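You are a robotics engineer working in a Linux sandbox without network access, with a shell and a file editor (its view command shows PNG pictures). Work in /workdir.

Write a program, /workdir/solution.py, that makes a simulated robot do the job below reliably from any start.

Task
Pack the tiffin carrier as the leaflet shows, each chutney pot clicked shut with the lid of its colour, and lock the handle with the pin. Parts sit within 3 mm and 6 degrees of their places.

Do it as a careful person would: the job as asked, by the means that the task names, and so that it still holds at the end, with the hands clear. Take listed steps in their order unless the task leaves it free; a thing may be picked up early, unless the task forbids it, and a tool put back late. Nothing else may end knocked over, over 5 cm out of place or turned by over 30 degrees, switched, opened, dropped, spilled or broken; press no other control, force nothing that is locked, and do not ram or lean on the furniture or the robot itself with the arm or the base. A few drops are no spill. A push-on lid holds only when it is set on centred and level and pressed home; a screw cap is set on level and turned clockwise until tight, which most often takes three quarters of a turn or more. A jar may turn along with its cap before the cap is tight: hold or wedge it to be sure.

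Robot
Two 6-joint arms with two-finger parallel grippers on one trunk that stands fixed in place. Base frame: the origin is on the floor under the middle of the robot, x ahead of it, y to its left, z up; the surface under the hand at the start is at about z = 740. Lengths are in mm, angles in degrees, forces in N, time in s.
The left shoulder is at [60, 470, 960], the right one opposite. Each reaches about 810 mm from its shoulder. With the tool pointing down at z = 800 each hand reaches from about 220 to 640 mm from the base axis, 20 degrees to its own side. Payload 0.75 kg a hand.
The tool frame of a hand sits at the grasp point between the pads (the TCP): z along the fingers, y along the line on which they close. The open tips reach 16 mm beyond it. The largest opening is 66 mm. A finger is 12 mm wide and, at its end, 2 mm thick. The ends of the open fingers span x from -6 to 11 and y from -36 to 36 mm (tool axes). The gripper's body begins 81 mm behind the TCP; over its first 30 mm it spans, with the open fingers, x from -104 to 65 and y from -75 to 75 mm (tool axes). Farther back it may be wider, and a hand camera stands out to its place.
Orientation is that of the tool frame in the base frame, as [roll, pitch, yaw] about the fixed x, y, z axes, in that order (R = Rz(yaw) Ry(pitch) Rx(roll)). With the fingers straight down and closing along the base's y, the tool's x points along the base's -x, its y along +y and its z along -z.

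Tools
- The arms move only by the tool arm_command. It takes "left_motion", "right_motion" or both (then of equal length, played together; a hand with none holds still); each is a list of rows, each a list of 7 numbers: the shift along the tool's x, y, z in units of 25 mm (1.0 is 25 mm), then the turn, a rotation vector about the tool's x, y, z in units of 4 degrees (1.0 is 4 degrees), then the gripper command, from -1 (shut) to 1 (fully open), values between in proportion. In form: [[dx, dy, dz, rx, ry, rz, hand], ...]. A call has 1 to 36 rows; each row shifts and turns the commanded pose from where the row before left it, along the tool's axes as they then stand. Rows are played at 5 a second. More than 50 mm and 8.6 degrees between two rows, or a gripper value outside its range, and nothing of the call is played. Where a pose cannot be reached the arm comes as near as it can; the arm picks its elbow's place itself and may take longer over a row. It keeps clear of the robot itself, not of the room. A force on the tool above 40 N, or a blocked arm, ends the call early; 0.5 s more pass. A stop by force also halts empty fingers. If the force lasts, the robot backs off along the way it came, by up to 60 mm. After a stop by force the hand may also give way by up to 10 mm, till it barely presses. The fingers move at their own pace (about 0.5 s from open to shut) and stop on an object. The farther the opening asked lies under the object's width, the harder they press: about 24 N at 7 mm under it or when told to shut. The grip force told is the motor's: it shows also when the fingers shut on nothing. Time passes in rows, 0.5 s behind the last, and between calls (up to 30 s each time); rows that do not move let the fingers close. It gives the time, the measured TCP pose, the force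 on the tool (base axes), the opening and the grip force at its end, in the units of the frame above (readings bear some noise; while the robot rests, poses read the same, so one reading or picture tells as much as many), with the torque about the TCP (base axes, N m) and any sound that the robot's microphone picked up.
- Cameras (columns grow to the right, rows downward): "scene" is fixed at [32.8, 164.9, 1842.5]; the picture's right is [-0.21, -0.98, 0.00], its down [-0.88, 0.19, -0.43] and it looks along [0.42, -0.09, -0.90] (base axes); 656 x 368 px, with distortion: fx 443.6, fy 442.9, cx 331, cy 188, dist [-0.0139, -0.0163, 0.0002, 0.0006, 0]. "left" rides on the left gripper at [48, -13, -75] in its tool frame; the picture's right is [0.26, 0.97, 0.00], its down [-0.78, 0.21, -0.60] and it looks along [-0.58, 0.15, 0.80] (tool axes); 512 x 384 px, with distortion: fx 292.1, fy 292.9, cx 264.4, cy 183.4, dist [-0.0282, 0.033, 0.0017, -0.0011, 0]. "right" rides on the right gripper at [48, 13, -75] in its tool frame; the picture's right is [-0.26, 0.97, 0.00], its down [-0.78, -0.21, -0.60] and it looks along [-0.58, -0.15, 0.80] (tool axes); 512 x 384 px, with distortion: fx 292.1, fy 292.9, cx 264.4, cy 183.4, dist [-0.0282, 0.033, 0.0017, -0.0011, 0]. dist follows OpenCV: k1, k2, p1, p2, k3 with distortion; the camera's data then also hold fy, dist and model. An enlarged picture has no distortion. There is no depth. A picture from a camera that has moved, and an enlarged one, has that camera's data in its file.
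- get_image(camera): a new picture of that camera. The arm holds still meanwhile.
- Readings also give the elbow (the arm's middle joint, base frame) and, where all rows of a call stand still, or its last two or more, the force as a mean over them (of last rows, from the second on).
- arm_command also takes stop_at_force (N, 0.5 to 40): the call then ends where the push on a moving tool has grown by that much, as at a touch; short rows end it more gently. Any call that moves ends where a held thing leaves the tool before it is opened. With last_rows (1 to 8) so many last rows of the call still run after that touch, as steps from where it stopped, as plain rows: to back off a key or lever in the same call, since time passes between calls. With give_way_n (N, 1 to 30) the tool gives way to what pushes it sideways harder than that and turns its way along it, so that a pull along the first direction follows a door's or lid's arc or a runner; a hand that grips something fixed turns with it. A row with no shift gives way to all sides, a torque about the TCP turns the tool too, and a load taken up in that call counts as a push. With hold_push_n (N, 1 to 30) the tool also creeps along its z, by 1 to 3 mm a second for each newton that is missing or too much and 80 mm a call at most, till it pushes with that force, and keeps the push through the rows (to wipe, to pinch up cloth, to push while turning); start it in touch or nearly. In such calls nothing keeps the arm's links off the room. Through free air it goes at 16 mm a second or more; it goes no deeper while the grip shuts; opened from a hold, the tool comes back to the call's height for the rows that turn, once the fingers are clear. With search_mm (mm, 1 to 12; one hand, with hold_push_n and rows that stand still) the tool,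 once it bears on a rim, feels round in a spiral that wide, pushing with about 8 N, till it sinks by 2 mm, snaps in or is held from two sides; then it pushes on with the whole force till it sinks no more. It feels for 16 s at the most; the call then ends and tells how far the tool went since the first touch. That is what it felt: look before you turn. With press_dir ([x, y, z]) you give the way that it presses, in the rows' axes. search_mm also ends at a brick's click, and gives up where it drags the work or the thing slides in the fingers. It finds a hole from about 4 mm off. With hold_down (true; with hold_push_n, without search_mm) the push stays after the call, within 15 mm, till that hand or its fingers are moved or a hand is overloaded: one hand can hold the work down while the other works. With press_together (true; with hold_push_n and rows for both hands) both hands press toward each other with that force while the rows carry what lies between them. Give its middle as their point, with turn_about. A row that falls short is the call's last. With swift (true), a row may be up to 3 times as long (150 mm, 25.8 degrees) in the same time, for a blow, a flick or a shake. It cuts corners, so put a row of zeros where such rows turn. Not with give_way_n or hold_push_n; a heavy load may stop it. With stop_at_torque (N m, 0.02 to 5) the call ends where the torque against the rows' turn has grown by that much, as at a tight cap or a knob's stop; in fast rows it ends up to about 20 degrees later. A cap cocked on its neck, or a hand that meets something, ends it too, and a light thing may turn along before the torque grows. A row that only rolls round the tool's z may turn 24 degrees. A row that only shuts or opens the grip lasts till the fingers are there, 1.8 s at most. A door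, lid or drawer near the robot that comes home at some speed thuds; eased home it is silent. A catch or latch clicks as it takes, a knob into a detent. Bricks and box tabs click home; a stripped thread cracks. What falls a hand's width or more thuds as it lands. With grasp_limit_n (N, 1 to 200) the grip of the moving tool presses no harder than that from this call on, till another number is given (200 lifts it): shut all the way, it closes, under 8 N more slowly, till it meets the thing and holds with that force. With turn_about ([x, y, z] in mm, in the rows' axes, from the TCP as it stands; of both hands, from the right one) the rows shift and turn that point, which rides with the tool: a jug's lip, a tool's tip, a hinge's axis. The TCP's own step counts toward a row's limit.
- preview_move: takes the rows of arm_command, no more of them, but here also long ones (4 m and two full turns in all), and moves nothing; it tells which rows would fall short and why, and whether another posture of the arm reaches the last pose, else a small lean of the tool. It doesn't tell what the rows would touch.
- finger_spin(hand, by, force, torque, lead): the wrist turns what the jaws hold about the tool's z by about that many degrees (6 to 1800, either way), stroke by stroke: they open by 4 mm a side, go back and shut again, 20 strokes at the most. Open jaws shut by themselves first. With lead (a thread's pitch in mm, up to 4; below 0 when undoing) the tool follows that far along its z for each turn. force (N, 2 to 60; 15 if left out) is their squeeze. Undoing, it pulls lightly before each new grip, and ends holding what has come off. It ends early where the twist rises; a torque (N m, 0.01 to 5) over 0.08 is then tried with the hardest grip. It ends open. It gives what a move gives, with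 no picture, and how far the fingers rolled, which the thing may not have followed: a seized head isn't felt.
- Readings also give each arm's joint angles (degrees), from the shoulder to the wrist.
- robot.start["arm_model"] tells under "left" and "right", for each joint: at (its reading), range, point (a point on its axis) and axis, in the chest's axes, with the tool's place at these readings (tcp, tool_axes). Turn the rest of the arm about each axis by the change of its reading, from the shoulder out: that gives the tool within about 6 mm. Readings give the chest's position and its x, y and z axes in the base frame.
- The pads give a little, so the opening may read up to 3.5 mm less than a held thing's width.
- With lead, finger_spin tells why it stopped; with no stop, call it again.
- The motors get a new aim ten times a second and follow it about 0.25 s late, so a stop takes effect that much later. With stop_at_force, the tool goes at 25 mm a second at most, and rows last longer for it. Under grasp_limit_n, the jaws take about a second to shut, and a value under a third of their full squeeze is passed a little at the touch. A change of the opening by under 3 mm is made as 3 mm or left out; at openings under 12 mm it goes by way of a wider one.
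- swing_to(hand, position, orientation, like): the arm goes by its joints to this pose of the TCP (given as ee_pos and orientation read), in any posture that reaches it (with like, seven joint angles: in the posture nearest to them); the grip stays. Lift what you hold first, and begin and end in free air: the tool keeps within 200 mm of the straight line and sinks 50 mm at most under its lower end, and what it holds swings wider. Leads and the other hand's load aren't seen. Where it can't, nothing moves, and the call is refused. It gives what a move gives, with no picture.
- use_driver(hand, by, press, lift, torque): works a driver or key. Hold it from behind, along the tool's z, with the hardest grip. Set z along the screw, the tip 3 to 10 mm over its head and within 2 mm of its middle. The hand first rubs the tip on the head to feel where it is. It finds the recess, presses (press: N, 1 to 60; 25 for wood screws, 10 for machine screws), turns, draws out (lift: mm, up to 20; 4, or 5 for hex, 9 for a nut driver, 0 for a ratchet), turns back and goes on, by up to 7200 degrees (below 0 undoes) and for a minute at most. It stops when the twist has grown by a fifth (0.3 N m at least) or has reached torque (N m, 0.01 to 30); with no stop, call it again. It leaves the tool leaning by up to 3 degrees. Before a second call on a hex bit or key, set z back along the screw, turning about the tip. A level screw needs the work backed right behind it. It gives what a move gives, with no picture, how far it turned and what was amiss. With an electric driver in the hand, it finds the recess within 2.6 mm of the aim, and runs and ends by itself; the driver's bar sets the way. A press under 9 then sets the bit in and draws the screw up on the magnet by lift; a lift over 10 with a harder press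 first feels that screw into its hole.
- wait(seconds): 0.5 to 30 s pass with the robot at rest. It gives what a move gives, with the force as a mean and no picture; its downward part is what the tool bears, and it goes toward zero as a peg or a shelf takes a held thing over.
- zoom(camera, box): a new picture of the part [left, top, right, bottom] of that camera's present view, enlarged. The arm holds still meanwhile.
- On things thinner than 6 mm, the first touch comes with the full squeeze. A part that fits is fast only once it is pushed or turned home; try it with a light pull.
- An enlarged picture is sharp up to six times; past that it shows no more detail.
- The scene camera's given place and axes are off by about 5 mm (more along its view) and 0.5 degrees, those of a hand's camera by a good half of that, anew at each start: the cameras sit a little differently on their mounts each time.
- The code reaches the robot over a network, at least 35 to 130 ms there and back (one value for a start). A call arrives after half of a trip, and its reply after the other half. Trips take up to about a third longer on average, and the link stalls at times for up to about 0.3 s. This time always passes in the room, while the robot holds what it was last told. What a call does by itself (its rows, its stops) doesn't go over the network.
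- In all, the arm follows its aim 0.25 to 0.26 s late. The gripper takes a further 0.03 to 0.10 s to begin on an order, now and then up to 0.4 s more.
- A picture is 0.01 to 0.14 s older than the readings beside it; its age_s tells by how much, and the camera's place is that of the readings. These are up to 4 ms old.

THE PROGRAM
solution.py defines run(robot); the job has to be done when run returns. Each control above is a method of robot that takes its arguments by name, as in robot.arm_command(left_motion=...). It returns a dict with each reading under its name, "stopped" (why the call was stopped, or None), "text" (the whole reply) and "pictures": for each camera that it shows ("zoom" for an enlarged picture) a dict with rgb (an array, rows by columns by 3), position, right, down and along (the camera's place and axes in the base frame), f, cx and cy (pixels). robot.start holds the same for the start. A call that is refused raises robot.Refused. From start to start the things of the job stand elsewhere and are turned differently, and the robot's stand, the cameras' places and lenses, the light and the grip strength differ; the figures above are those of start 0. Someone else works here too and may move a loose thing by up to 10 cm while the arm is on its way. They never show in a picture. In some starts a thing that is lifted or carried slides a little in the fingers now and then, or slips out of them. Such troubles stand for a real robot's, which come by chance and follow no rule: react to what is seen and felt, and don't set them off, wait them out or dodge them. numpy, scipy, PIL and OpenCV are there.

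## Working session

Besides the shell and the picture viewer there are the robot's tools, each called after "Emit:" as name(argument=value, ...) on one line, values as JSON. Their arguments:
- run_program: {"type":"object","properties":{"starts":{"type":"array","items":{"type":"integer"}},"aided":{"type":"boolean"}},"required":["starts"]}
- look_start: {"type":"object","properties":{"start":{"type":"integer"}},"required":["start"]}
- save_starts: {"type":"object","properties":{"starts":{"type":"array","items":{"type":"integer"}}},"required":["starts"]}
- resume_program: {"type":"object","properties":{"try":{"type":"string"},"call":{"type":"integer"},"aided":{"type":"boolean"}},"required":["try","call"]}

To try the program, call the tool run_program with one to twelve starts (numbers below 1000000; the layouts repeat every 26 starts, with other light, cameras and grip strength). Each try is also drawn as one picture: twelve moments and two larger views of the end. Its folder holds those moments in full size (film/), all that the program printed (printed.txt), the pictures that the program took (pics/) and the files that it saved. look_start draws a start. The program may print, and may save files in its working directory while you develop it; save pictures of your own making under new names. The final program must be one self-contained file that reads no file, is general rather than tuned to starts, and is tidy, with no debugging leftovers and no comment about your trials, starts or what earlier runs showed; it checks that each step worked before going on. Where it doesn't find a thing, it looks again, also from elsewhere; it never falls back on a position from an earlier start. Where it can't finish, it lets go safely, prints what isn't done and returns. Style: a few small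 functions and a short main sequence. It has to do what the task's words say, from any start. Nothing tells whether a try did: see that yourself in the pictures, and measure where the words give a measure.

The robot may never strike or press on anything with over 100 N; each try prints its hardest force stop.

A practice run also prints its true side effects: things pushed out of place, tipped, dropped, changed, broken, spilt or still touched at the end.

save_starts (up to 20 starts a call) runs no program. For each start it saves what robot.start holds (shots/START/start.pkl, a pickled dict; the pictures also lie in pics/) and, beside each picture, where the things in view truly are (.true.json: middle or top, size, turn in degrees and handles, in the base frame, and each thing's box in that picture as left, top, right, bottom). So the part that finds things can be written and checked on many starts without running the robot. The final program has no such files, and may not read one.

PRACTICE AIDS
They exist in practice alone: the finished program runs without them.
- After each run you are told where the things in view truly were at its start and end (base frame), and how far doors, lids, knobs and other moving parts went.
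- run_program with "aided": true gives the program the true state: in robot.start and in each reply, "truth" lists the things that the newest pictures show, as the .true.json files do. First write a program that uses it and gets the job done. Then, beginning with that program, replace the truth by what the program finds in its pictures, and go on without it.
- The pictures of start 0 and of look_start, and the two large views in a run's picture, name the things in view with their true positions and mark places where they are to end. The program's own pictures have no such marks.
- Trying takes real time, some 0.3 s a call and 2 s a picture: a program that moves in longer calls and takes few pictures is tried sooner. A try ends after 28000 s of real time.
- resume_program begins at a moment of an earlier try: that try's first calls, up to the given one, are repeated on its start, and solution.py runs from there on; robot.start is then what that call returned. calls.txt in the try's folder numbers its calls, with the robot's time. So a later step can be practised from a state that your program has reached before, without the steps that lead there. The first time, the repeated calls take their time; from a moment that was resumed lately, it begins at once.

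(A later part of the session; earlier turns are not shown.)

```bash
cd /workdir && ls . src dev runs | head -120 && wc -l src/*.py
```

```text
.:
__pycache__
bak
dev
pics
runs
shots
solution.py
src
start0
tmp

dev:
__pycache__
build.sh
c0.py
cal1.py
cal2.py
cal3.py
e1.py
e2.py
ed.py
h.py
harness.py
kin.py
m.py
mk.sh
mot.py
o.py
plot.py
s1.py
sheet.py
sift1.py
t1.py
t10.py
t11.py
t12.py
t13.py
t14.py
t15.py
t16.py
t17.py
t18.py
t2.py
t3.py
t4.py
t5.py
t6.py
t7.py
t8.py
t9.py
v.py
x0.npy
x1.py
x2.py
x3.py
x4.py
x5.py
x6.py

runs:
001_start0
003_start0
004_start0
005_start0
005_start2
005_start7
006_start0
006_start3
007_start0
007_start3
008_start0
008_start3
009_start0
010_start0
011_start0
012_start0
012_start1
012_start10
012_start11
012_start2
012_start4
012_start5
012_start8
013_start1
013_start8
014_start1
015_start1
016_start1
016_start2
016_start5

src:
a_geo.py
b_arm.py
c_view.py
d_shapes.py
e_fit.py
f_world.py
g_plan.py
h_look.py
i_hand.py
j_job.py
   99 src/a_geo.py
  163 src/b_arm.py
   98 src/c_view.py
  122 src/d_shapes.py
  135 src/e_fit.py
  131 src/f_world.py
  267 src/g_plan.py
  103 src/h_look.py
  134 src/i_hand.py
   58 src/j_job.py
 1310 total
```

```bash
cd /workdir && cat src/a_geo.py src/b_arm.py src/c_view.py
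```

```text
"""Packs the tiffin carrier as its leaflet shows and locks the handle with the pin.

Both arms first calibrate themselves on their own pictures. Every part is then found by fitting
its outline, taken with a grip planned for clearance, measured in the hand, set down and checked.
Lengths are in mm; a pose is a 4 x 4 matrix in the base frame.
"""
import copy
import functools
import itertools

import cv2
import numpy as np
from scipy import ndimage
from scipy.optimize import linear_sum_assignment
from scipy.spatial import ConvexHull, cKDTree
from scipy.spatial.transform import Rotation

X, Y, Z = np.eye(3)
TABLE = 740.0


class Trouble(Exception):
    """A step went wrong in a way that another attempt may mend."""


# ---------------------------------------------------------------- geometry

def unit(v):
    v = np.asarray(v, float)
    return v / (np.linalg.norm(v, axis=-1, keepdims=True) + 1e-12)


def shift(p):
    T = np.eye(4)
    T[:3, 3] = p
    return T


def turn(degrees):
    """The pose that turns by a rotation vector."""
    T = np.eye(4)
    T[:3, :3] = cv2.Rodrigues(np.radians(np.asarray(degrees, float)))[0]
    return T


def frame(p, z, x):
    """The pose at p with this z axis and its x axis as near to x as can be."""
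    z = unit(z)
    y = unit(np.cross(z, x))
    T = shift(p)
    T[:3, :3] = np.column_stack([np.cross(y, z), y, z])
    return T


def inv(T):
    return np.linalg.inv(T)


def carry(T, points):
    return np.asarray(points, float) @ T[:3, :3].T + T[:3, 3]


def twist(T):
    """The rotation vector of a pose, in degrees."""
    return np.degrees(cv2.Rodrigues(np.ascontiguousarray(T[:3, :3]))[0].ravel())


def yaw_of(T):
    return np.degrees(np.arctan2(T[1, 0], T[0, 0]))


def upright(p, yaw=0.0):
    return shift(p) @ turn(Z * yaw)


def blend(A, B, k):
    T = A @ turn(k * twist(inv(A) @ B))
    T[:3, 3] = A[:3, 3] + k * (B[:3, 3] - A[:3, 3])
    return T


def between(A, B, mm, degrees):
    """Poses on the straight way from A to B, B included, in steps no longer than given."""
    n = int(max(np.linalg.norm(B[:3, 3] - A[:3, 3]) / mm, np.linalg.norm(twist(inv(A) @ B)) / degrees)) + 1
    return [blend(A, B, k / n) for k in range(1, n + 1)]


def solve(residuals, x, sigma, scales, trust=0.25):
    """Robust Gauss-Newton steps from x, one for each scale, with a prior of this sigma about zero."""
    free = np.flatnonzero(sigma)
    x = np.array(x, float)
    for scale in scales:
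        r = residuals(x)
        J = np.array([residuals(x + 1e-3 * step) - r for step in np.diag(sigma)[free]]).T * 1e3
        w = trust / (scale * (1 + (r / scale) ** 2)) ** 2
        H = J.T @ (J * w[:, None]) + np.eye(len(free))
        x[free] -= sigma[free] * np.linalg.solve(H, J.T @ (w * r) + x[free] / sigma[free])
    return x


# ---------------------------------------------------------------- arms

UPPER_ARM, FOREARM, HAND = np.array([59.55, 0.0, 300.0]), 300.0, 199.7
JOINT_LOW = np.array([-120.0, -80.0, 24.0, -125.0, 14.0, -168.0])
JOINT_HIGH = np.array([120.0, 67.0, 168.0, 125.0, 121.0, 168.0])
DITHER = np.array([0.5, 1.2, -0.7, 0.7, 0.7, 0.7])
FADING = np.linspace(1.4, 0.4, 14)
FRICTION = np.array([0.1, 0.85, 0.35, 0.2, 0.3, 0.2])
STIFFNESS = np.array([1.2, 4.3, 3.5, 0.45, 1.0, 0.1])
FLEX = 0.2
WIDEST = 66.0


def forward(q):
    """The tool's pose relative to the shoulder at these joint angles."""
    return (turn(Z * q[0]) @ turn(Y * q[1]) @ shift(UPPER_ARM) @ turn(Y * q[2]) @ shift(Z * FOREARM)
            @ turn(Z * q[3]) @ turn(Y * q[4]) @ turn(Z * q[5]) @ shift(Z * HAND))


def inverse(T):
    """The elbow-up joint angles for a tool pose relative to the shoulder; NaN where out of reach."""
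    w = T[:3, 3] - HAND * T[:3, 2]
    upper, crank = np.linalg.norm(UPPER_ARM), np.arctan2(UPPER_ARM[0], UPPER_ARM[2])
    cos = (w @ w - upper ** 2 - FOREARM ** 2) / (2 * upper * FOREARM)
    if abs(cos) > 1:
        return np.full(6, np.nan)
    bend = np.arccos(cos)
    lift = np.arctan2(np.hypot(w[0], w[1]), w[2]) - np.arctan2(FOREARM * np.sin(bend), upper + FOREARM * cos)
    q = np.degrees([np.arctan2(w[1], w[0]), lift - crank, bend + crank])
    M = (turn(Z * q[0]) @ turn(Y * (q[1] + q[2]))).T @ T
    wrist = [np.arctan2(M[1, 2], M[0, 2]), np.arccos(np.clip(M[2, 2], -1, 1)), np.arctan2(M[2, 1], -M[2, 0])]
    return np.r_[q, np.degrees(wrist)]


def sag(q):
    """By how much gravity bends each soft joint beyond its command; FLEX times that more goes unread."""
    upper, fore = np.sin(np.radians([q[1] + 11, q[1] + q[2]]))
    return np.array([0.0, 0.7 * upper + 0.7 * fore, 0.45 * fore, 0.0, 0.0, 0.0])


class Arm:
    """One arm with its calibration: joint offsets, camera mount, shoulder pose and focal length."""

    SIGMA = np.array([1, .7, .7, 2.5, 2.5, 2.5, .4, .4, .4, 3, 3, 4, .5, .5, 4, 4, 3, .003])

    def __init__(self, robot, name):
        self.robot, self.name = robot, name
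        self.side = 1.0 if name == "left" else -1.0
        self.shoulder = np.array([60.0, 470.0 * self.side, 960.0])
        self.mount = frame([48, -13 * self.side, -75], [-0.58, 0.155 * self.side, 0.80], [0.259 * self.side, 0.966, 0])
        self.calibration = np.zeros(len(self.SIGMA))
        self.read(robot.start)
        self.wish, self.command, self.bias = self.q.copy(), self.q - sag(self.q), np.zeros(6)
        self.jaws, self.load, self.grip, self.hold = WIDEST, None, None, None

    def read(self, reply):
        T = shift(reply[self.name + "_ee_pos"] - self.shoulder)
        T[:3, :3] = Rotation.from_euler("xyz", reply[self.name + "_orientation"], degrees=True).as_matrix()
        self.q, self.opening, self.reply = inverse(T), reply[self.name + "_opening"], reply

    def base(self):
        return shift(self.shoulder + self.calibration[14:17]) @ turn([*self.calibration[12:14], 0])

    def tool(self, q=None):
        """Where the tool truly is at these joint readings, by default the present ones."""
        q = self.q if q is None else q
        return self.base() @ forward(q + self.calibration[:6] + FLEX * sag(q))

    def lens(self):
        """The camera's pose in the tool's frame."""
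        return shift(self.calibration[9:12]) @ self.mount @ turn(self.calibration[6:9])

    def joints(self, T, spare=0.0):
        """The joint readings at which the tool is truly at T, or None if it cannot get there."""
        q = inverse(inv(self.base()) @ T) - self.calibration[:6]
        q -= FLEX * sag(q)
        return q if np.all((q > JOINT_LOW + spare) & (q < JOINT_HIGH - spare)) else None

    def mirrored(self, q):
        return np.array(q, float) * [self.side, 1, 1, self.side, 1, self.side]

    def send(self, commands, **options):
        """Plays these joint commands as rows; a call that ends early raises Trouble."""
        for start in range(0, len(commands), 36):
            part = commands[start:start + 36]
            poses = [forward(q) for q in [self.command] + part]
            steps = [inv(A) @ B for A, B in zip(poses, poses[1:])]
            rows = [[*map(float, S[:3, 3] / 25), *map(float, twist(S) / 4), 2 * self.jaws / WIDEST - 1] for S in steps]
            self.read(self.robot.arm_command(**{self.name + "_motion": rows}, **options))
            self.command = part[-1]
            if self.reply["stopped"]:
                why, self.command, self.wish = self.reply["stopped"], self.q - sag(self.q), self.q.copy()
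                self.resync()
                raise Trouble(f"the {self.name} arm stopped: {why}")

    def resync(self):
        """Sets the robot's commanded pose anew, so that it and the one kept here agree."""
        T = forward(self.command)
        like = np.insert(self.mirrored(self.command) * [-1, 1, 1, -1, 1, -1], 2, 0.0)
        try:
            self.read(self.robot.swing_to(
                hand=self.name, position=(T[:3, 3] + self.shoulder).tolist(), like=like.tolist(),
                orientation=Rotation.from_matrix(T[:3, :3]).as_euler("xyz", degrees=True).tolist()))
        except self.robot.Refused:
            pass

    def follow(self, path, dither=0.0):
        """Passes through these joint readings, a row each. Dither frees the joints from their friction."""
        shakes = np.broadcast_to(dither, len(path)) * (-1.0) ** np.arange(len(path))
        pushes = FRICTION * np.clip(np.diff([self.wish, *path], axis=0) / 0.1, -1, 1) * (0.4 if np.any(dither) else 1.0)
        extras = [*(pushes + DITHER * shakes[:, None]), 0 if np.any(dither) else pushes[-1], 0]
        self.wish = path[-1]
        self.send([q - sag(q) + self.bias + extra for q, extra in zip([*path, path[-1], path[-1]], extras)])

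    def travel(self, *stops, mm=32.0):
        """Moves by the joints through these readings, gently at both ends."""
        fine = np.vstack([np.linspace(a, b, int(abs(a - b).max() / 3) + 2) for a, b in zip([self.wish, *stops], stops)])
        steps = [inv(forward(a)) @ forward(b) for a, b in zip(fine, fine[1:])]
        run = np.r_[0, np.cumsum([max(np.linalg.norm(S[:3, 3]) / mm, np.linalg.norm(twist(S)) / 6.5) for S in steps])]
        n = int(run[-1]) + 3
        at = np.cumsum(np.minimum(np.minimum(np.arange(1, n + 1), np.arange(n, 0, -1)), 2.5))
        self.follow(list(np.column_stack([np.interp(at / at[-1] * run[-1], run, angles) for angles in fine.T])))

    def line(self, *stops, mm=10.0, dither=1.0):
        """Moves the tool straight through these poses; with dither it ends by letting that die away."""
        path = [self.joints(P) for A, B in zip([self.tool(self.wish), *stops], stops) for P in between(A, B, mm, 3.0)]
        if any(q is None for q in path) or abs(np.diff([self.wish] + path, axis=0)).max() > 30:
            raise Trouble(f"the {self.name} arm cannot reach")
        fading = FADING if dither else []
        self.follow(path + [path[-1]] * len(fading), dither * np.r_[np.ones(len(path)), fading])

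    def miss(self):
        """From where the tool is to where it should be."""
        return self.tool(self.wish)[:3, 3] - self.tool()[:3, 3]

    def settle(self, T, within=0.6):
        """Brings the tool to T in free air, and learns by how much the joints stay off their commands."""
        for attempt in range(6):
            self.line(T)
            off = np.linalg.norm(self.miss())
            if off < within and abs(self.wish - self.q).max() < 0.5:
                return
            if off > 5 and attempt >= 2:
                self.bias = np.zeros(6)
                raise Trouble(f"something is in the {self.name} hand's way")
            self.bias = np.clip(self.bias + 0.6 * np.clip(self.wish - self.q, -0.4, 0.4), -1, 1)

    def press(self, newtons):
        """Pushes straight down on what the tool touches, eases off again, and tells whether it clicked."""
        levers = np.array([(forward(self.q + step) - forward(self.q))[2, 3] for step in np.eye(6)]) / np.radians(1000)
        rest = self.q - sag(self.q) + self.bias
        self.send([rest - k * newtons * levers / STIFFNESS for k in (0.1, 0.2, 0.4, 0.6, 0.8, 0.9, 1, 1, 1, 0.6, 0.3, 0)])
        self.wish = self.q.copy()
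        return "click" in self.reply["text"]

    def set_jaws(self, opening, force=200.0):
        self.jaws = float(np.clip(opening, 0, WIDEST))
        self.send([self.command] * 2, grasp_limit_n=force)

    def look(self, box=(0, 0, 512, 384)):
        reply = self.robot.zoom(camera=self.name, box=[int(edge) for edge in box])
        return View(self, reply["pictures"]["zoom"])

# ---------------------------------------------------------------- pictures

def finger_corners(opening):
    """The corners of each finger's hull, in the tool's frame."""
    rings = [(16.5, -4.5, 8.5, 0, 2), (-29, -22, 23, 4, 22), (-47, -28, 28, 7, 27), (-57, -22, 22, 8, 27)]
    return [np.array([[x, side * (opening / 2 + y), z] for z, x0, x1, y0, y1 in rings for x in (x0, x1) for y in (y0, y1)])
            for side in (1, -1)]


class View:
    """A picture of a hand camera, with the arm's readings at that moment."""

    def __init__(self, arm, picture):
        self.arm, self.q, self.rgb = arm, arm.q.copy(), picture["rgb"]
        self.f, self.centre = picture["f"], np.array([picture["cx"], picture["cy"]])
        self.smooth = cv2.GaussianBlur(self.rgb.astype(np.float32), (0, 0), 0.7)
        self.clear = np.ones(self.rgb.shape[:2], np.float32)
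        self.place()
        for corners in finger_corners(arm.opening):
            self.cover(carry(arm.tool(), corners), 1.5)

    def place(self):
        """Works out where the camera was, by the arm's present calibration."""
        self.pose = self.arm.tool(self.q) @ self.arm.lens()
        self.eye, self.focal = self.pose[:3, 3], self.f * (1 + self.arm.calibration[17])

    def project(self, points):
        P = (points - self.eye) @ self.pose[:3, :3]
        return self.centre + self.focal * P[..., :2] / np.maximum(P[..., 2:], 3.0)

    def pixel(self, point):
        """The size of a pixel at this point."""
        return max((point - self.eye) @ self.pose[:3, 2], 3.0) / self.focal

    def cover(self, points, margin):
        """Marks the part of the picture that a convex body hides."""
        pad = margin * np.vstack([np.eye(3), -np.eye(3)])
        hull = cv2.convexHull(self.project((points[:, None] + pad).reshape(-1, 3)).astype(np.int32))
        cv2.fillConvexPoly(self.clear, hull, 0.0)

    def sample(self, uv):
        """Colours at these pixels, and whether each is in the picture and not hidden."""
        flat = uv.reshape(-1, uv.shape[-2], 2).astype(np.float32)
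        colours, clear = (cv2.remap(image, flat, None, cv2.INTER_LINEAR) for image in (self.smooth, self.clear))
        return colours.reshape(uv.shape[:-1] + (3,)), clear.reshape(uv.shape[:-1]) > 0.99


def match_features(views):
    """Pairs of like features in two views: both views' numbers and both normalised image points."""
    sift = cv2.SIFT_create(900, contrastThreshold=0.015, enable_precise_upscale=True)
    found, pairs = [], []
    for view in views:
        mask = cv2.erode(view.clear, np.ones((15, 15))).astype(np.uint8)
        keys, marks = sift.detectAndCompute(cv2.cvtColor(view.rgb, cv2.COLOR_RGB2GRAY), mask)
        if len(keys) > 5:
            rays = (np.array([key.pt for key in keys]) - view.centre) / view.f
            found.append((views.index(view), rays, np.sqrt(marks / marks.sum(1, keepdims=True))))
    for (i, rays_i, marks_i), (j, rays_j, marks_j) in itertools.combinations(found, 2):
        cost = 1 - marks_i @ marks_j.T
        best, two = cost.argmin(1), np.partition(cost, 1, axis=1)
        good = (two[:, 0] < 0.55 * two[:, 1]) & (cost.argmin(0)[best] == np.arange(len(best)))
        if good.sum() >= 5:
            pairs.append(np.column_stack([np.tile([i, j], (good.sum(), 1)), rays_i[good], rays_j[best[good]]]))
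    return np.vstack(pairs)


def feature_rays(views, pairs):
    """For both ends of each pair: the camera's rotation, its place and the ray to the feature."""
    poses, zooms = np.array([view.pose for view in views]), np.array([view.focal / view.f for view in views])
    for end in (0, 1):
        k = pairs[:, end].astype(int)
        rays = np.column_stack([pairs[:, 2 + 2 * end:4 + 2 * end] / zooms[k, None], np.ones(len(k))])
        yield poses[k, :3, :3], poses[k, :3, 3], np.einsum("nij,nj->ni", poses[k, :3, :3], rays)


def epipolar_misses(views, pairs):
    """By how many pixels the two rays of each pair miss each other."""
    (Ra, pa, a), (Rb, pb, b) = feature_rays(views, pairs)
    na, nb = np.cross(pb - pa, a), np.cross(pb - pa, b)
    slopes = np.hstack([np.einsum("nji,nj->ni", Rb, na)[:, :2], np.einsum("nji,nj->ni", Ra, nb)[:, :2]])
    return views[0].f * np.sum(na * b, 1) / np.linalg.norm(slopes, axis=1)


def calibrate(arms, views, misses, scales, more=()):
    """Fits both arms' calibrations, and more unknowns of these sigmas, so that misses(unknowns) vanish."""
    def residuals(x):
        for arm, c in zip(arms, x[:36].reshape(2, 18)):
            arm.calibration = c.copy()
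        for view in views:
            view.place()
        return misses(x[36:])

    start = np.concatenate([arm.calibration for arm in arms] + [np.zeros(len(more))])
    x = solve(residuals, start, np.r_[Arm.SIGMA, Arm.SIGMA, more], scales)
    residuals(x)
    return x[36:]
```

```bash
cd /workdir && cat src/d_shapes.py src/e_fit.py src/f_world.py
```

```text
# ---------------------------------------------------------------- the parts' shapes

def disc(radius, z, n=72, x=0.0):
    a = np.arange(n) * 2 * np.pi / n
    return np.column_stack([x + radius * np.cos(a), radius * np.sin(a), np.full(n, float(z))])


def can(radius, z0, z1, n=48):
    return np.vstack([disc(radius, z0, n), disc(radius, z1, n)])


def rod(radius, x0, x1, z=0.0, n=32):
    return can(radius, x0, x1, n)[:, [2, 0, 1]] + Z * z


def box(xs, ys, zs):
    return np.array(list(itertools.product(xs, ys, zs)), float)


def ball(radius, n=400):
    z, a = np.linspace(-1, 1, n), np.arange(n) * np.pi * (3 - 5 ** 0.5)
    return radius * np.column_stack([np.sqrt(1 - z * z) * np.cos(a), np.sqrt(1 - z * z) * np.sin(a), z])


def span(low, high, step=4.0):
    return np.linspace(low, high, int((high - low) / step) + 2)


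def beads(radius, *points):
    """Spheres as rows of x, y, z and radius; bodies to keep clear of are made of them."""
    points = np.vstack(points)
    return np.column_stack([points, np.full(len(points), float(radius))])


def carry_beads(T, body):
    return np.column_stack([carry(T, body[:, :3]), body[:, 3]])


def likeness(colours, cue):
    """From 0 to 1: how much these colours look like a part with this cue, and not like the table."""
    logs = np.log(colours + 4)
    a, b = logs[..., 0] - logs[..., 1], logs[..., 1] - logs[..., 2]
    ramp = lambda v, low, high: np.clip((v - low) / (high - low), 0, 1)
    if cue == "green":
        return ramp(-a, 0.05, 0.3) * ramp(b, -0.02, 0.1)
    if cue == "red":
        return ramp(1.3 * a - b, 0.15, 0.55)
    if cue == "food":
        return ramp(b - 1.3 * a, 0.08, 0.3) * ramp(a, -0.15, -0.05)
    if cue == "black":
        return ramp(-logs[..., 0], -5.0, -4.3) * ramp(-a - b, -0.6, -0.3)
    if cue == "vivid":
        return ramp(abs(1.3 * a - b), 0.18, 0.32)
    if cue == "paper":
        return ramp(logs[..., 1], 4.6, 4.9) * ramp(-a - b, -0.6, -0.3)
    return ramp(-a - b, -0.6, -0.15)


class Shape:
    """A rigid part as convex pieces, each with the colour cue of its outline ("any": just an edge).

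    The first piece's cue and its middle height serve to find the part. body is what a hand must keep clear
    of, rest the height of its origin above the table, period the turn after which it looks the same (0: it
    is round), freedom the sigma of its pose as it lies about, and slack how far its outline may stray.
    """

    def __init__(self, name, pieces, body=(), rest=0.0, period=0, freedom=(8, 8, 5, 0, 0, 0), slack=0.15):
        self.name, self.pieces, self.rest, self.period = name, pieces, rest, period
        self.body, self.freedom, self.slack = np.vstack([np.zeros((0, 4)), *body]), np.array(freedom, float), slack
        self.corners = np.vstack([points for points, _ in pieces])
        self.middle = (self.corners.min(0) + self.corners.max(0)) / 2
        self.hull = np.vstack([self.corners, self.corners[self.corners[:, 2] < 100] * [1, 1, 0]])
        self.size = np.linalg.norm(self.corners - self.middle, axis=1).max()

    def posed(self, T):
        """The pieces, moved or stretched by T."""
        return [(carry(T, points), cue) for points, cue in self.pieces]


RIM, RIM_HEIGHT, TIN_FLOOR, SEAT, PITCH = 61.5, 47.5, 4.0, 6.0, 40.0
POST, POST_TOP, HOLE_HEIGHT = 67.5, 174.3, 159.5
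TURNING = (8, 8, 3, 0, 0, 6)

TIN = Shape("tin", [(disc(RIM, RIM_HEIGHT, 96), "steel")]
            + [(box([62 * sx, 75 * sx], [8.2 * sy, 10.7 * sy], [44]), "steel") for sx in (1, -1) for sy in (1, -1)],
            [beads(1, *(disc(RIM - 1, z, 96) for z in span(12, 47, 8))), beads(3, box([-72, -66, 66, 72], [-9, 9], [41]))],
            period=180, freedom=TURNING)
INSIDES = [
    Shape("ribbed tin", [(box([-48, 48], [15 * s, 17 * s], [18]), "any") for s in (1, -1)],
          [beads(1, box(span(-48, 48), [-16, 16], [17]))]),
    Shape("three-well tin", [(disc(r, 11, 48, x), "any") for x in (-38, 0, 38) for r in (17, 19)],
          [beads(1, *(disc(18, 10, 24, x) for x in (-38, 0, 38)))]),
    Shape("quartered tin", [(box([-56, 56], [-1, 1], [25]), "any"), (box([-1, 1], [-56, 56], [25]), "any")],
          [beads(1, box(span(-58, 58), [0], [18, 24]), box([0], span(-58, 58), [18, 24]))])]
TINS = [Shape(inside.name, TIN.pieces + inside.pieces, [TIN.body, inside.body], period=180, freedom=TURNING) for inside in INSIDES]

BASE = Shape("base", [(disc(72, 6, 96), "steel")])
POSTS = Shape("uprights", [(np.vstack([box([s * (POST - 1.25), s * (POST + 1.25)], [-7, 7], [130, 166.3]),
                                       box([s * (POST - 1), s * (POST + 1)], [-2.4, 2.4], [POST_TOP])]), "any") for s in (1, -1)])
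CARRIER = Shape("carrier", BASE.pieces + POSTS.pieces,
                [beads(5, disc(67, 6, 64)), beads(1.3, box([-POST, POST], [-5.7, 0, 5.7], span(10, POST_TOP - 1)))],
                period=180, freedom=TURNING)
LID = Shape("tiffin lid", [(disc(62, 9, 96), "steel"), (can(15, 9, 19), "black")],
            [beads(3, *(disc(r, 6, 64) for r in (25, 42, 59)), disc(12, 16, 16))], freedom=(8, 8, 3, 0, 0, 0))
HANDLE = Shape("handle", [(box([-78, 78], [-14, 14], [2.5]), "steel"),
                          (np.vstack([rod(9, -33.5, 33.5, 44), rod(7.5, -35, 35, 44)]), "black")],
               [beads(2, box(span(-76, 76), [-12, 0, 12], [1])), beads(3, box([-46, 46], [-8, 8], span(4, 44))),
                beads(9, box(span(-36, 36), [0], [44]))], rest=20.6, period=180, freedom=TURNING)
PIN = Shape("pin", [(rod(3, -78, 77), "steel"), (np.vstack([rod(9, -100.5, -81.5), rod(7.5, -102, -80)]), "black")],
            [beads(3, box(span(-78, 77), [0], [0])), beads(9, box(span(-95, -87), [0], [0]))],
            rest=24.2, period=360, freedom=TURNING)
STAND = beads(2, box(span(-90, 90, 6), span(-22, 22, 6), [6]), box([-66, -60, -54, 54, 60, 66], span(-22, 22), [20]))

ROLL = Shape("cheela roll", [(rod(12.8, -34.5, 34.5), "food")],
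             [beads(13, box(span(-22, 22), [0], [0])), beads(4, rod(9, -31, 31, n=10))],
             rest=12.6, period=180, freedom=(8, 8, 5, 0, 6, 8), slack=0.4)
LADDOO = Shape("laddoo", [(ball(16.6), "food")], [beads(17, np.zeros(3))], rest=16.3, slack=0.4)
POTS = {colour: Shape(colour + " pot", [(can(16, 0, 26.5), colour)], [beads(3, can(13, 3, 24, 20), can(13, 10, 17, 20))])
        for colour in ("green", "red")}
CAPS = {colour: Shape(colour + " lid", [(can(17.7, 0, 9.8), colour)], [beads(5, disc(12.8, 5, 16), disc(4, 5, 4))])
        for colour in ("green", "red")}

# ---------------------------------------------------------------- finding and fitting

def outline(view, points, T):
    """Points along a convex piece's outline in a view, with their pixels and outward normals."""
    uv = view.project(carry(T, points))
    k = cv2.convexHull(uv.astype(np.float32), returnPoints=False)[:, 0]
    k = np.r_[k, k[0]]
    sides = np.diff(uv[k], axis=0)
    run = np.r_[0, np.cumsum(np.linalg.norm(sides, axis=1))]
    n = int(np.clip(run[-1] / 4, 12, 100))
    at = (np.arange(n) + 0.5) * run[-1] / n
    P = np.column_stack([np.interp(at, run, points[k, axis]) for axis in range(3)])
    along = unit(sides[np.minimum(np.searchsorted(run, at, "right"), len(sides)) - 1])
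    return P, view.project(carry(T, P)), np.column_stack([along[:, 1], -along[:, 0]])


def edge_marks(view, shape, T, reach, plain=True):
    """For each outline point in sight: the point, the edge's pixel, the normal, the edge's offset in mm
    and whether there is a likely edge within reach at all. Pieces without a colour cue count if plain."""
    mm = view.pixel(carry(T, shape.middle))
    far = max(reach / mm, 1.5)
    step = max(0.5, far / 24)
    wide = max(4, round(0.5 / mm / step))
    s = np.arange(-round(far / step) - wide, round(far / step) + wide + 1) * step
    marks = [np.zeros((0, 9))]
    for points, cue in [piece for piece in shape.pieces if plain or piece[1] != "any"]:
        P, uv, normal = outline(view, points, T)
        colours, clear = view.sample(uv[:, None] + normal[:, None] * s[:, None])
        pair = lambda a, k: (a[:, wide - k:len(s) - wide - k], a[:, wide + k:len(s) - wide + k])
        strength = np.linalg.norm(np.subtract(*pair(colours, 1)), axis=2)
        if cue == "any":
            likely = np.linalg.norm(np.subtract(*pair(np.log(colours + 20), 3)), axis=2) / 0.3
        else:
            likely = np.subtract(*pair(likeness(colours, cue), wide)) / 0.7
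        likely = np.clip(likely, 0, 1) * np.logical_and(*pair(clear, wide))
        k = np.argmax((np.sqrt(strength) * likely * np.exp(-(s[wide:-wide] / far) ** 2))[:, 1:-1], 1) + 1
        rows = np.arange(len(k))
        low, peak, high = (strength[rows, k + d] for d in (-1, 0, 1))
        offset = s[wide:-wide][k] + step * np.clip((low - high) / np.minimum(2 * (low - 2 * peak + high), -1e-3), -1, 1)
        found = likely[rows, k] > 0.3
        marks.append(np.column_stack([P, uv + normal * offset[:, None], normal, offset * mm, found])[clear[:, len(s) // 2]])
    return np.vstack(marks)


def mark_misses(view, T, marks):
    """By how many pixels the outline at pose T misses these edge marks."""
    return np.sum((view.project(carry(T, marks[:, :3])) - marks[:, 3:5]) * marks[:, 5:7], axis=1)


def nudge(T, x, about):
    return about @ shift(x[:3]) @ turn(x[3:]) @ inv(about) @ T


def views_of(views, shape, T, most=8):
    """Those views that show this place best."""
    point = carry(T, shape.middle)
    seen = [view for view in views if view.sample(view.project(point[None]))[1][0]]
    return sorted(seen, key=lambda view: view.pixel(point) / unit(view.eye - point)[2] ** 2)[:most]


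def support(views, shape, T):
    """The share of the outline in sight that has an edge right on it; 0 if too little is in sight."""
    hits = []
    for view in views:
        near = 2 * shape.slack + max(0.25, 0.7 * view.pixel(carry(T, shape.middle)))
        marks = edge_marks(view, shape, T, min(2.0, 2 * near), shape.pieces[0][1] == "any")
        hits += list(marks[:, 8] * (abs(marks[:, 7]) < near))
    return np.mean(hits) if len(hits) >= 15 else 0.0


def fit(views, shape, T, sigma=None, about=None, reach=8.0):
    """The pose near T at which the shape's outline lies on the pictures' edges, and its support.

    sigma tells how free the pose is along and about the axes of the frame about (by default the part's own).
    """
    sigma = shape.freedom if sigma is None else np.array(sigma, float)
    about = T if about is None else about
    x = np.zeros(6)
    for reach in np.geomspace(reach, 1.0, 6) if views else ():
        now = nudge(T, x, about)
        seen = [(view, view.pixel(carry(now, shape.middle)), edge_marks(view, shape, now, reach, reach <= 2.2)) for view in views]
        seen = [(view, mm, marks[marks[:, 8] > 0]) for view, mm, marks in seen]

        def misses(x):
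            moved = nudge(T, x, about)
            return np.concatenate([mark_misses(view, moved, marks) * mm / np.hypot(shape.slack, 0.4 * mm)
                                   for view, mm, marks in seen])

        x = solve(misses, x, sigma, [1.5 * reach] * 2, trust=0.3 * reach)
    return nudge(T, x, about), support(views, shape, nudge(T, x, about))


def plan_view(views, cue, xs, ys, z, steep=8, doubt=1e-3):
    """The mean likeness of each point of a level grid over the views, the steep ones counting most."""
    grid = np.dstack([*np.meshgrid(xs, ys, indexing="ij"), np.full((len(xs), len(ys)), z)]).astype(np.float32)
    total, weight = np.zeros((2,) + grid.shape[:2], np.float32)
    for view in views:
        colours, clear = view.sample(view.project(grid))
        w = clear * unit(view.eye - grid)[..., 2] ** steep
        total += w * likeness(colours, cue)
        weight += w
    return total / np.maximum(weight, doubt)


def stencil(shape, yaw, step):
    """A filter that answers to the shape's outline from above: plus just inside it, minus just outside."""
    cue, half = shape.pieces[0][1], int((np.linalg.norm(shape.corners[:, :2], axis=1).max() + 8) / step)
    cover = np.zeros((16 * half + 8,) * 2, np.uint8)
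    for points, _ in shape.pieces:
        if abs(points[:, 2].mean() - shape.pieces[0][0][:, 2].mean()) < 5:
            flat = carry(turn(Z * yaw), points)[:, 1::-1] * 8 / step + 8 * half + 4
            cv2.fillConvexPoly(cover, cv2.convexHull(flat.astype(np.int32)), 255)
    cover = cv2.resize(cover.astype(np.float32), (2 * half + 1,) * 2, interpolation=cv2.INTER_AREA)
    kernel = cv2.GaussianBlur(cover, (0, 0), 1.0 / step) - cv2.GaussianBlur(cover, (0, 0), 4.0 / step)
    return 2 * kernel / abs(kernel).sum()


def find(views, shape, low, high, count, z=None):
    """Up to count fitted poses of the shape between these corners of the table, each with its support."""
    step, z = 2.0, TABLE + shape.rest if z is None else z
    xs, ys = (np.arange(a - shape.size, b + shape.size, step) for a, b in zip(low, high))
    image = plan_view(views, shape.pieces[0][1], xs, ys, z + shape.pieces[0][0][:, 2].mean())
    best, yaws = np.zeros((2,) + image.shape, np.float32)
    for yaw in np.arange(0, max(shape.period, 1), 150 / shape.size):
        answer = cv2.filter2D(image, -1, stencil(shape, yaw, step), borderType=cv2.BORDER_REPLICATE)
        yaws[answer > best], best = yaw, np.maximum(best, answer)
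    found = []
    for _ in range(count):
        i, j = np.unravel_index(best.argmax(), best.shape)
        T = upright([xs[i], ys[j], z], yaws[i, j])
        found.append(fit(views_of(views, shape, T), shape, T, reach=6.0))
        cv2.circle(best, (int(j), int(i)), int(0.8 * shape.size / step), 0.0, -1)
    return sorted(found, key=lambda pair: -pair[1])


# ---------------------------------------------------------------- the table and what is on it

SURVEY = [(-50, 25, 50, -10, 110, -100), (-10, 15, 95, -60, 90, -60), (-65, 10, 80, 10, 90, -50), (-65, 5, 90, 15, 85, -15),
          (-65, 10, 90, 50, 80, 50), (-65, 5, 105, 65, 45, 100), (-65, -5, 100, 35, 45, 115), (-55, 35, 55, 40, 95, 140),
          (-55, 35, 45, 50, 90, 135), (15, 25, 65, 15, 105, 130), (25, 0, 100, -5, 65, 100), (45, -20, 115, -15, 105, 65),
          (45, -10, 125, -55, 85, -20), (25, -10, 120, -60, 65, -30), (40, -5, 115, -60, 75, -80), (25, 25, 70, -55, 70, -110)]
PARK = (20, -35, 120, 0, 90, 0)
AREA = (220, -480), (800, 720)
LEAFLET_SLOPE = 1.75
PLATFORM = beads(10, box(span(130, 208, 13), span(-640, 640, 13), [826]))
KIT = [CARRIER, *TINS, LID, HANDLE, PIN, *[LADDOO] * 4, *[ROLL] * 3, *[POTS["green"]] * 2, POTS["red"], *[CAPS["green"]] * 2, CAPS["red"]]


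class Thing:
    """A part of the kit. Its pose is None while it is not found; once packed, it moves with the carrier."""

    def __init__(self, shape):
        self.shape, self.name, self.pose, self.packed = shape, shape.name, None, False

    def body(self):
        return carry_beads(self.pose, self.shape.body)


class World:
    """Both arms, the parts of the kit, and everything else as spheres to keep clear of."""

    def __init__(self, robot):
        self.arms = self.packer, self.helper = Arm(robot, "left"), Arm(robot, "right")
        self.things = [Thing(shape) for shape in KIT]
        self.carrier, self.clutter, self.ground = self.things[0], PLATFORM, np.zeros((0, 3))

    def of(self, shape):
        return [thing for thing in self.things if thing.shape is shape]

    def obstacles(self, but=None):
        return np.vstack([self.clutter] + [thing.body() for thing in self.things if thing is not but and thing.pose is not None])

    def move_carrier(self, pose):
        change = pose @ inv(self.carrier.pose)
        for thing in self.things:
            if thing.packed or thing is self.carrier:
                thing.pose = change @ thing.pose


def convincing(shape, share):
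    return share > (0.4 if shape.pieces[0][1] in ("steel", "any") else 0.55)


def candidates(views, shape, count, taken):
    """Up to count convincing poses of the shape on the table that are not where another thing is."""
    poses = []
    for T, share in find(views, shape, *AREA, 2 * count + 4):
        middle = carry(T, shape.middle)
        if convincing(shape, share) and all(np.linalg.norm((middle - other)[:2]) > 22 for other in taken):
            poses.append(T)
            taken = taken + [middle]
    return poses[:count]


def turn_to_posts(views, T):
    """The pose of a carrier whose base is at T, turned so that its uprights match the pictures."""
    views = views_of(views, POSTS, T, 6)
    T = max((upright(T[:3, 3], yaw) for yaw in np.arange(0, 180, 1.0)), key=lambda T: support(views, POSTS, T))
    return fit(views, CARRIER, T, reach=2.0)[0]


def identify(world, views):
    """Gives every thing without a pose one from these views, if it can be found."""
    def taken():
        return [carry(thing.pose, thing.shape.middle) for thing in world.things if thing.pose is not None]

    if world.carrier.pose is None:
        for T in candidates(views, BASE, 1, taken()):
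            world.carrier.pose = turn_to_posts(views, T)
    tins = [(thing, inside) for thing, inside in zip(world.things[1:], INSIDES) if thing.pose is None]
    poses = candidates(views, TIN, len(tins), taken()) if tins else []
    match = np.array([[support(views_of(views, TIN, T), inside, T) for T in poses] for _, inside in tins])
    for i, j in zip(*linear_sum_assignment(-match.reshape(len(tins), len(poses)))):
        tins[i][0].pose = poses[j]
    for shape in dict.fromkeys(KIT[4:]):
        missing = [thing for thing in world.of(shape) if thing.pose is None]
        for thing, T in zip(missing, candidates(views, shape, len(missing), taken()) if missing else []):
            thing.pose = T


def refine(world, views, pairs):
    """Fits the calibration and all poses together to the features and the outlines, with the table level."""
    things = [thing for thing in world.things if thing.pose is not None]
    flat = [thing.shape in (CARRIER, LID, *TINS) for thing in things]
    sigma = np.array([thing.shape.freedom for thing in things])
    sigma[flat, 2] = 0.4
    for _ in range(2):
        seen = [[(view, marks[marks[:, 8] > 0]) for view in views_of(views, thing.shape, thing.pose, 12)
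                 for marks in [edge_marks(view, thing.shape, thing.pose, 2.0)]] for thing in things]
        for thing in itertools.compress(things, flat):
            thing.pose[2, 3] = TABLE
        poses = lambda x: [nudge(thing.pose, d, thing.pose) for thing, d in zip(things, x.reshape(-1, 6))]

        def misses(x):
            return np.concatenate([epipolar_misses(views, pairs)] + [
                mark_misses(view, T, marks) * 0.25 / (thing.shape.slack + 0.2)
                for thing, T, sights in zip(things, poses(x), seen) for view, marks in sights])

        for thing, T in zip(things, poses(calibrate(world.arms, views, misses, [2.0, 0.7, 0.5], sigma.ravel()))):
            thing.pose = T


def map_clutter(world, views):
    """Maps the bare table, and the heights of what is not of the kit: leaflets, the board, tall coloured things."""
    xs, ys = (np.arange(a - 80, b + 80, 6.0) for a, b in zip(*AREA))
    for view, thing in itertools.product(views, world.things):
        if thing.pose is not None:
            view.cover(carry(thing.pose, thing.shape.hull), 3.0)
    covered = plan_view(views, "steel", xs, ys, TABLE + 4) > 0.7
    paper = ndimage.binary_closing(covered & (plan_view(views, "paper", xs, ys, TABLE, 3) > 0.25), np.ones((5, 3)))
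    paper = ndimage.binary_opening(paper & (xs > world.carrier.pose[0, 3])[:, None], np.ones((15, 5)))
    depth = np.cumsum(np.cumsum(paper, 0) > 0, 0) * 6.0
    heights = np.maximum(covered * 8.0, np.where(depth < 190, np.minimum(depth * LEAFLET_SLOPE, 280), 0))
    for z in range(50, 120, 10):
        tall = ndimage.binary_opening(plan_view(views, "vivid", xs, ys, TABLE + z, 1, 2.0) > 0.6, np.ones((3, 3)))
        heights[tall & (heights < z)] = z
    zs = np.arange(4, 280, 8.0)
    full = heights[..., None] > zs
    skin = full & ~ndimage.binary_erosion(full, border_value=1)
    skin[..., 0] &= ~ndimage.binary_erosion(full[..., 0], iterations=2, border_value=1)
    stands = [carry_beads(upright([*thing.pose[:2, 3], TABLE], yaw_of(thing.pose)), STAND)
              for thing in world.of(HANDLE) + world.of(PIN) if thing.pose is not None]
    world.clutter = np.vstack([beads(4, box(xs, ys, TABLE + zs)[skin.ravel()]), *stands, PLATFORM])
    world.clutter[world.clutter[:, 2] > TABLE + 25, 3] = 9
    world.ground = box(xs, ys, [TABLE])[ndimage.binary_erosion(heights == 0, iterations=4).ravel()]
```

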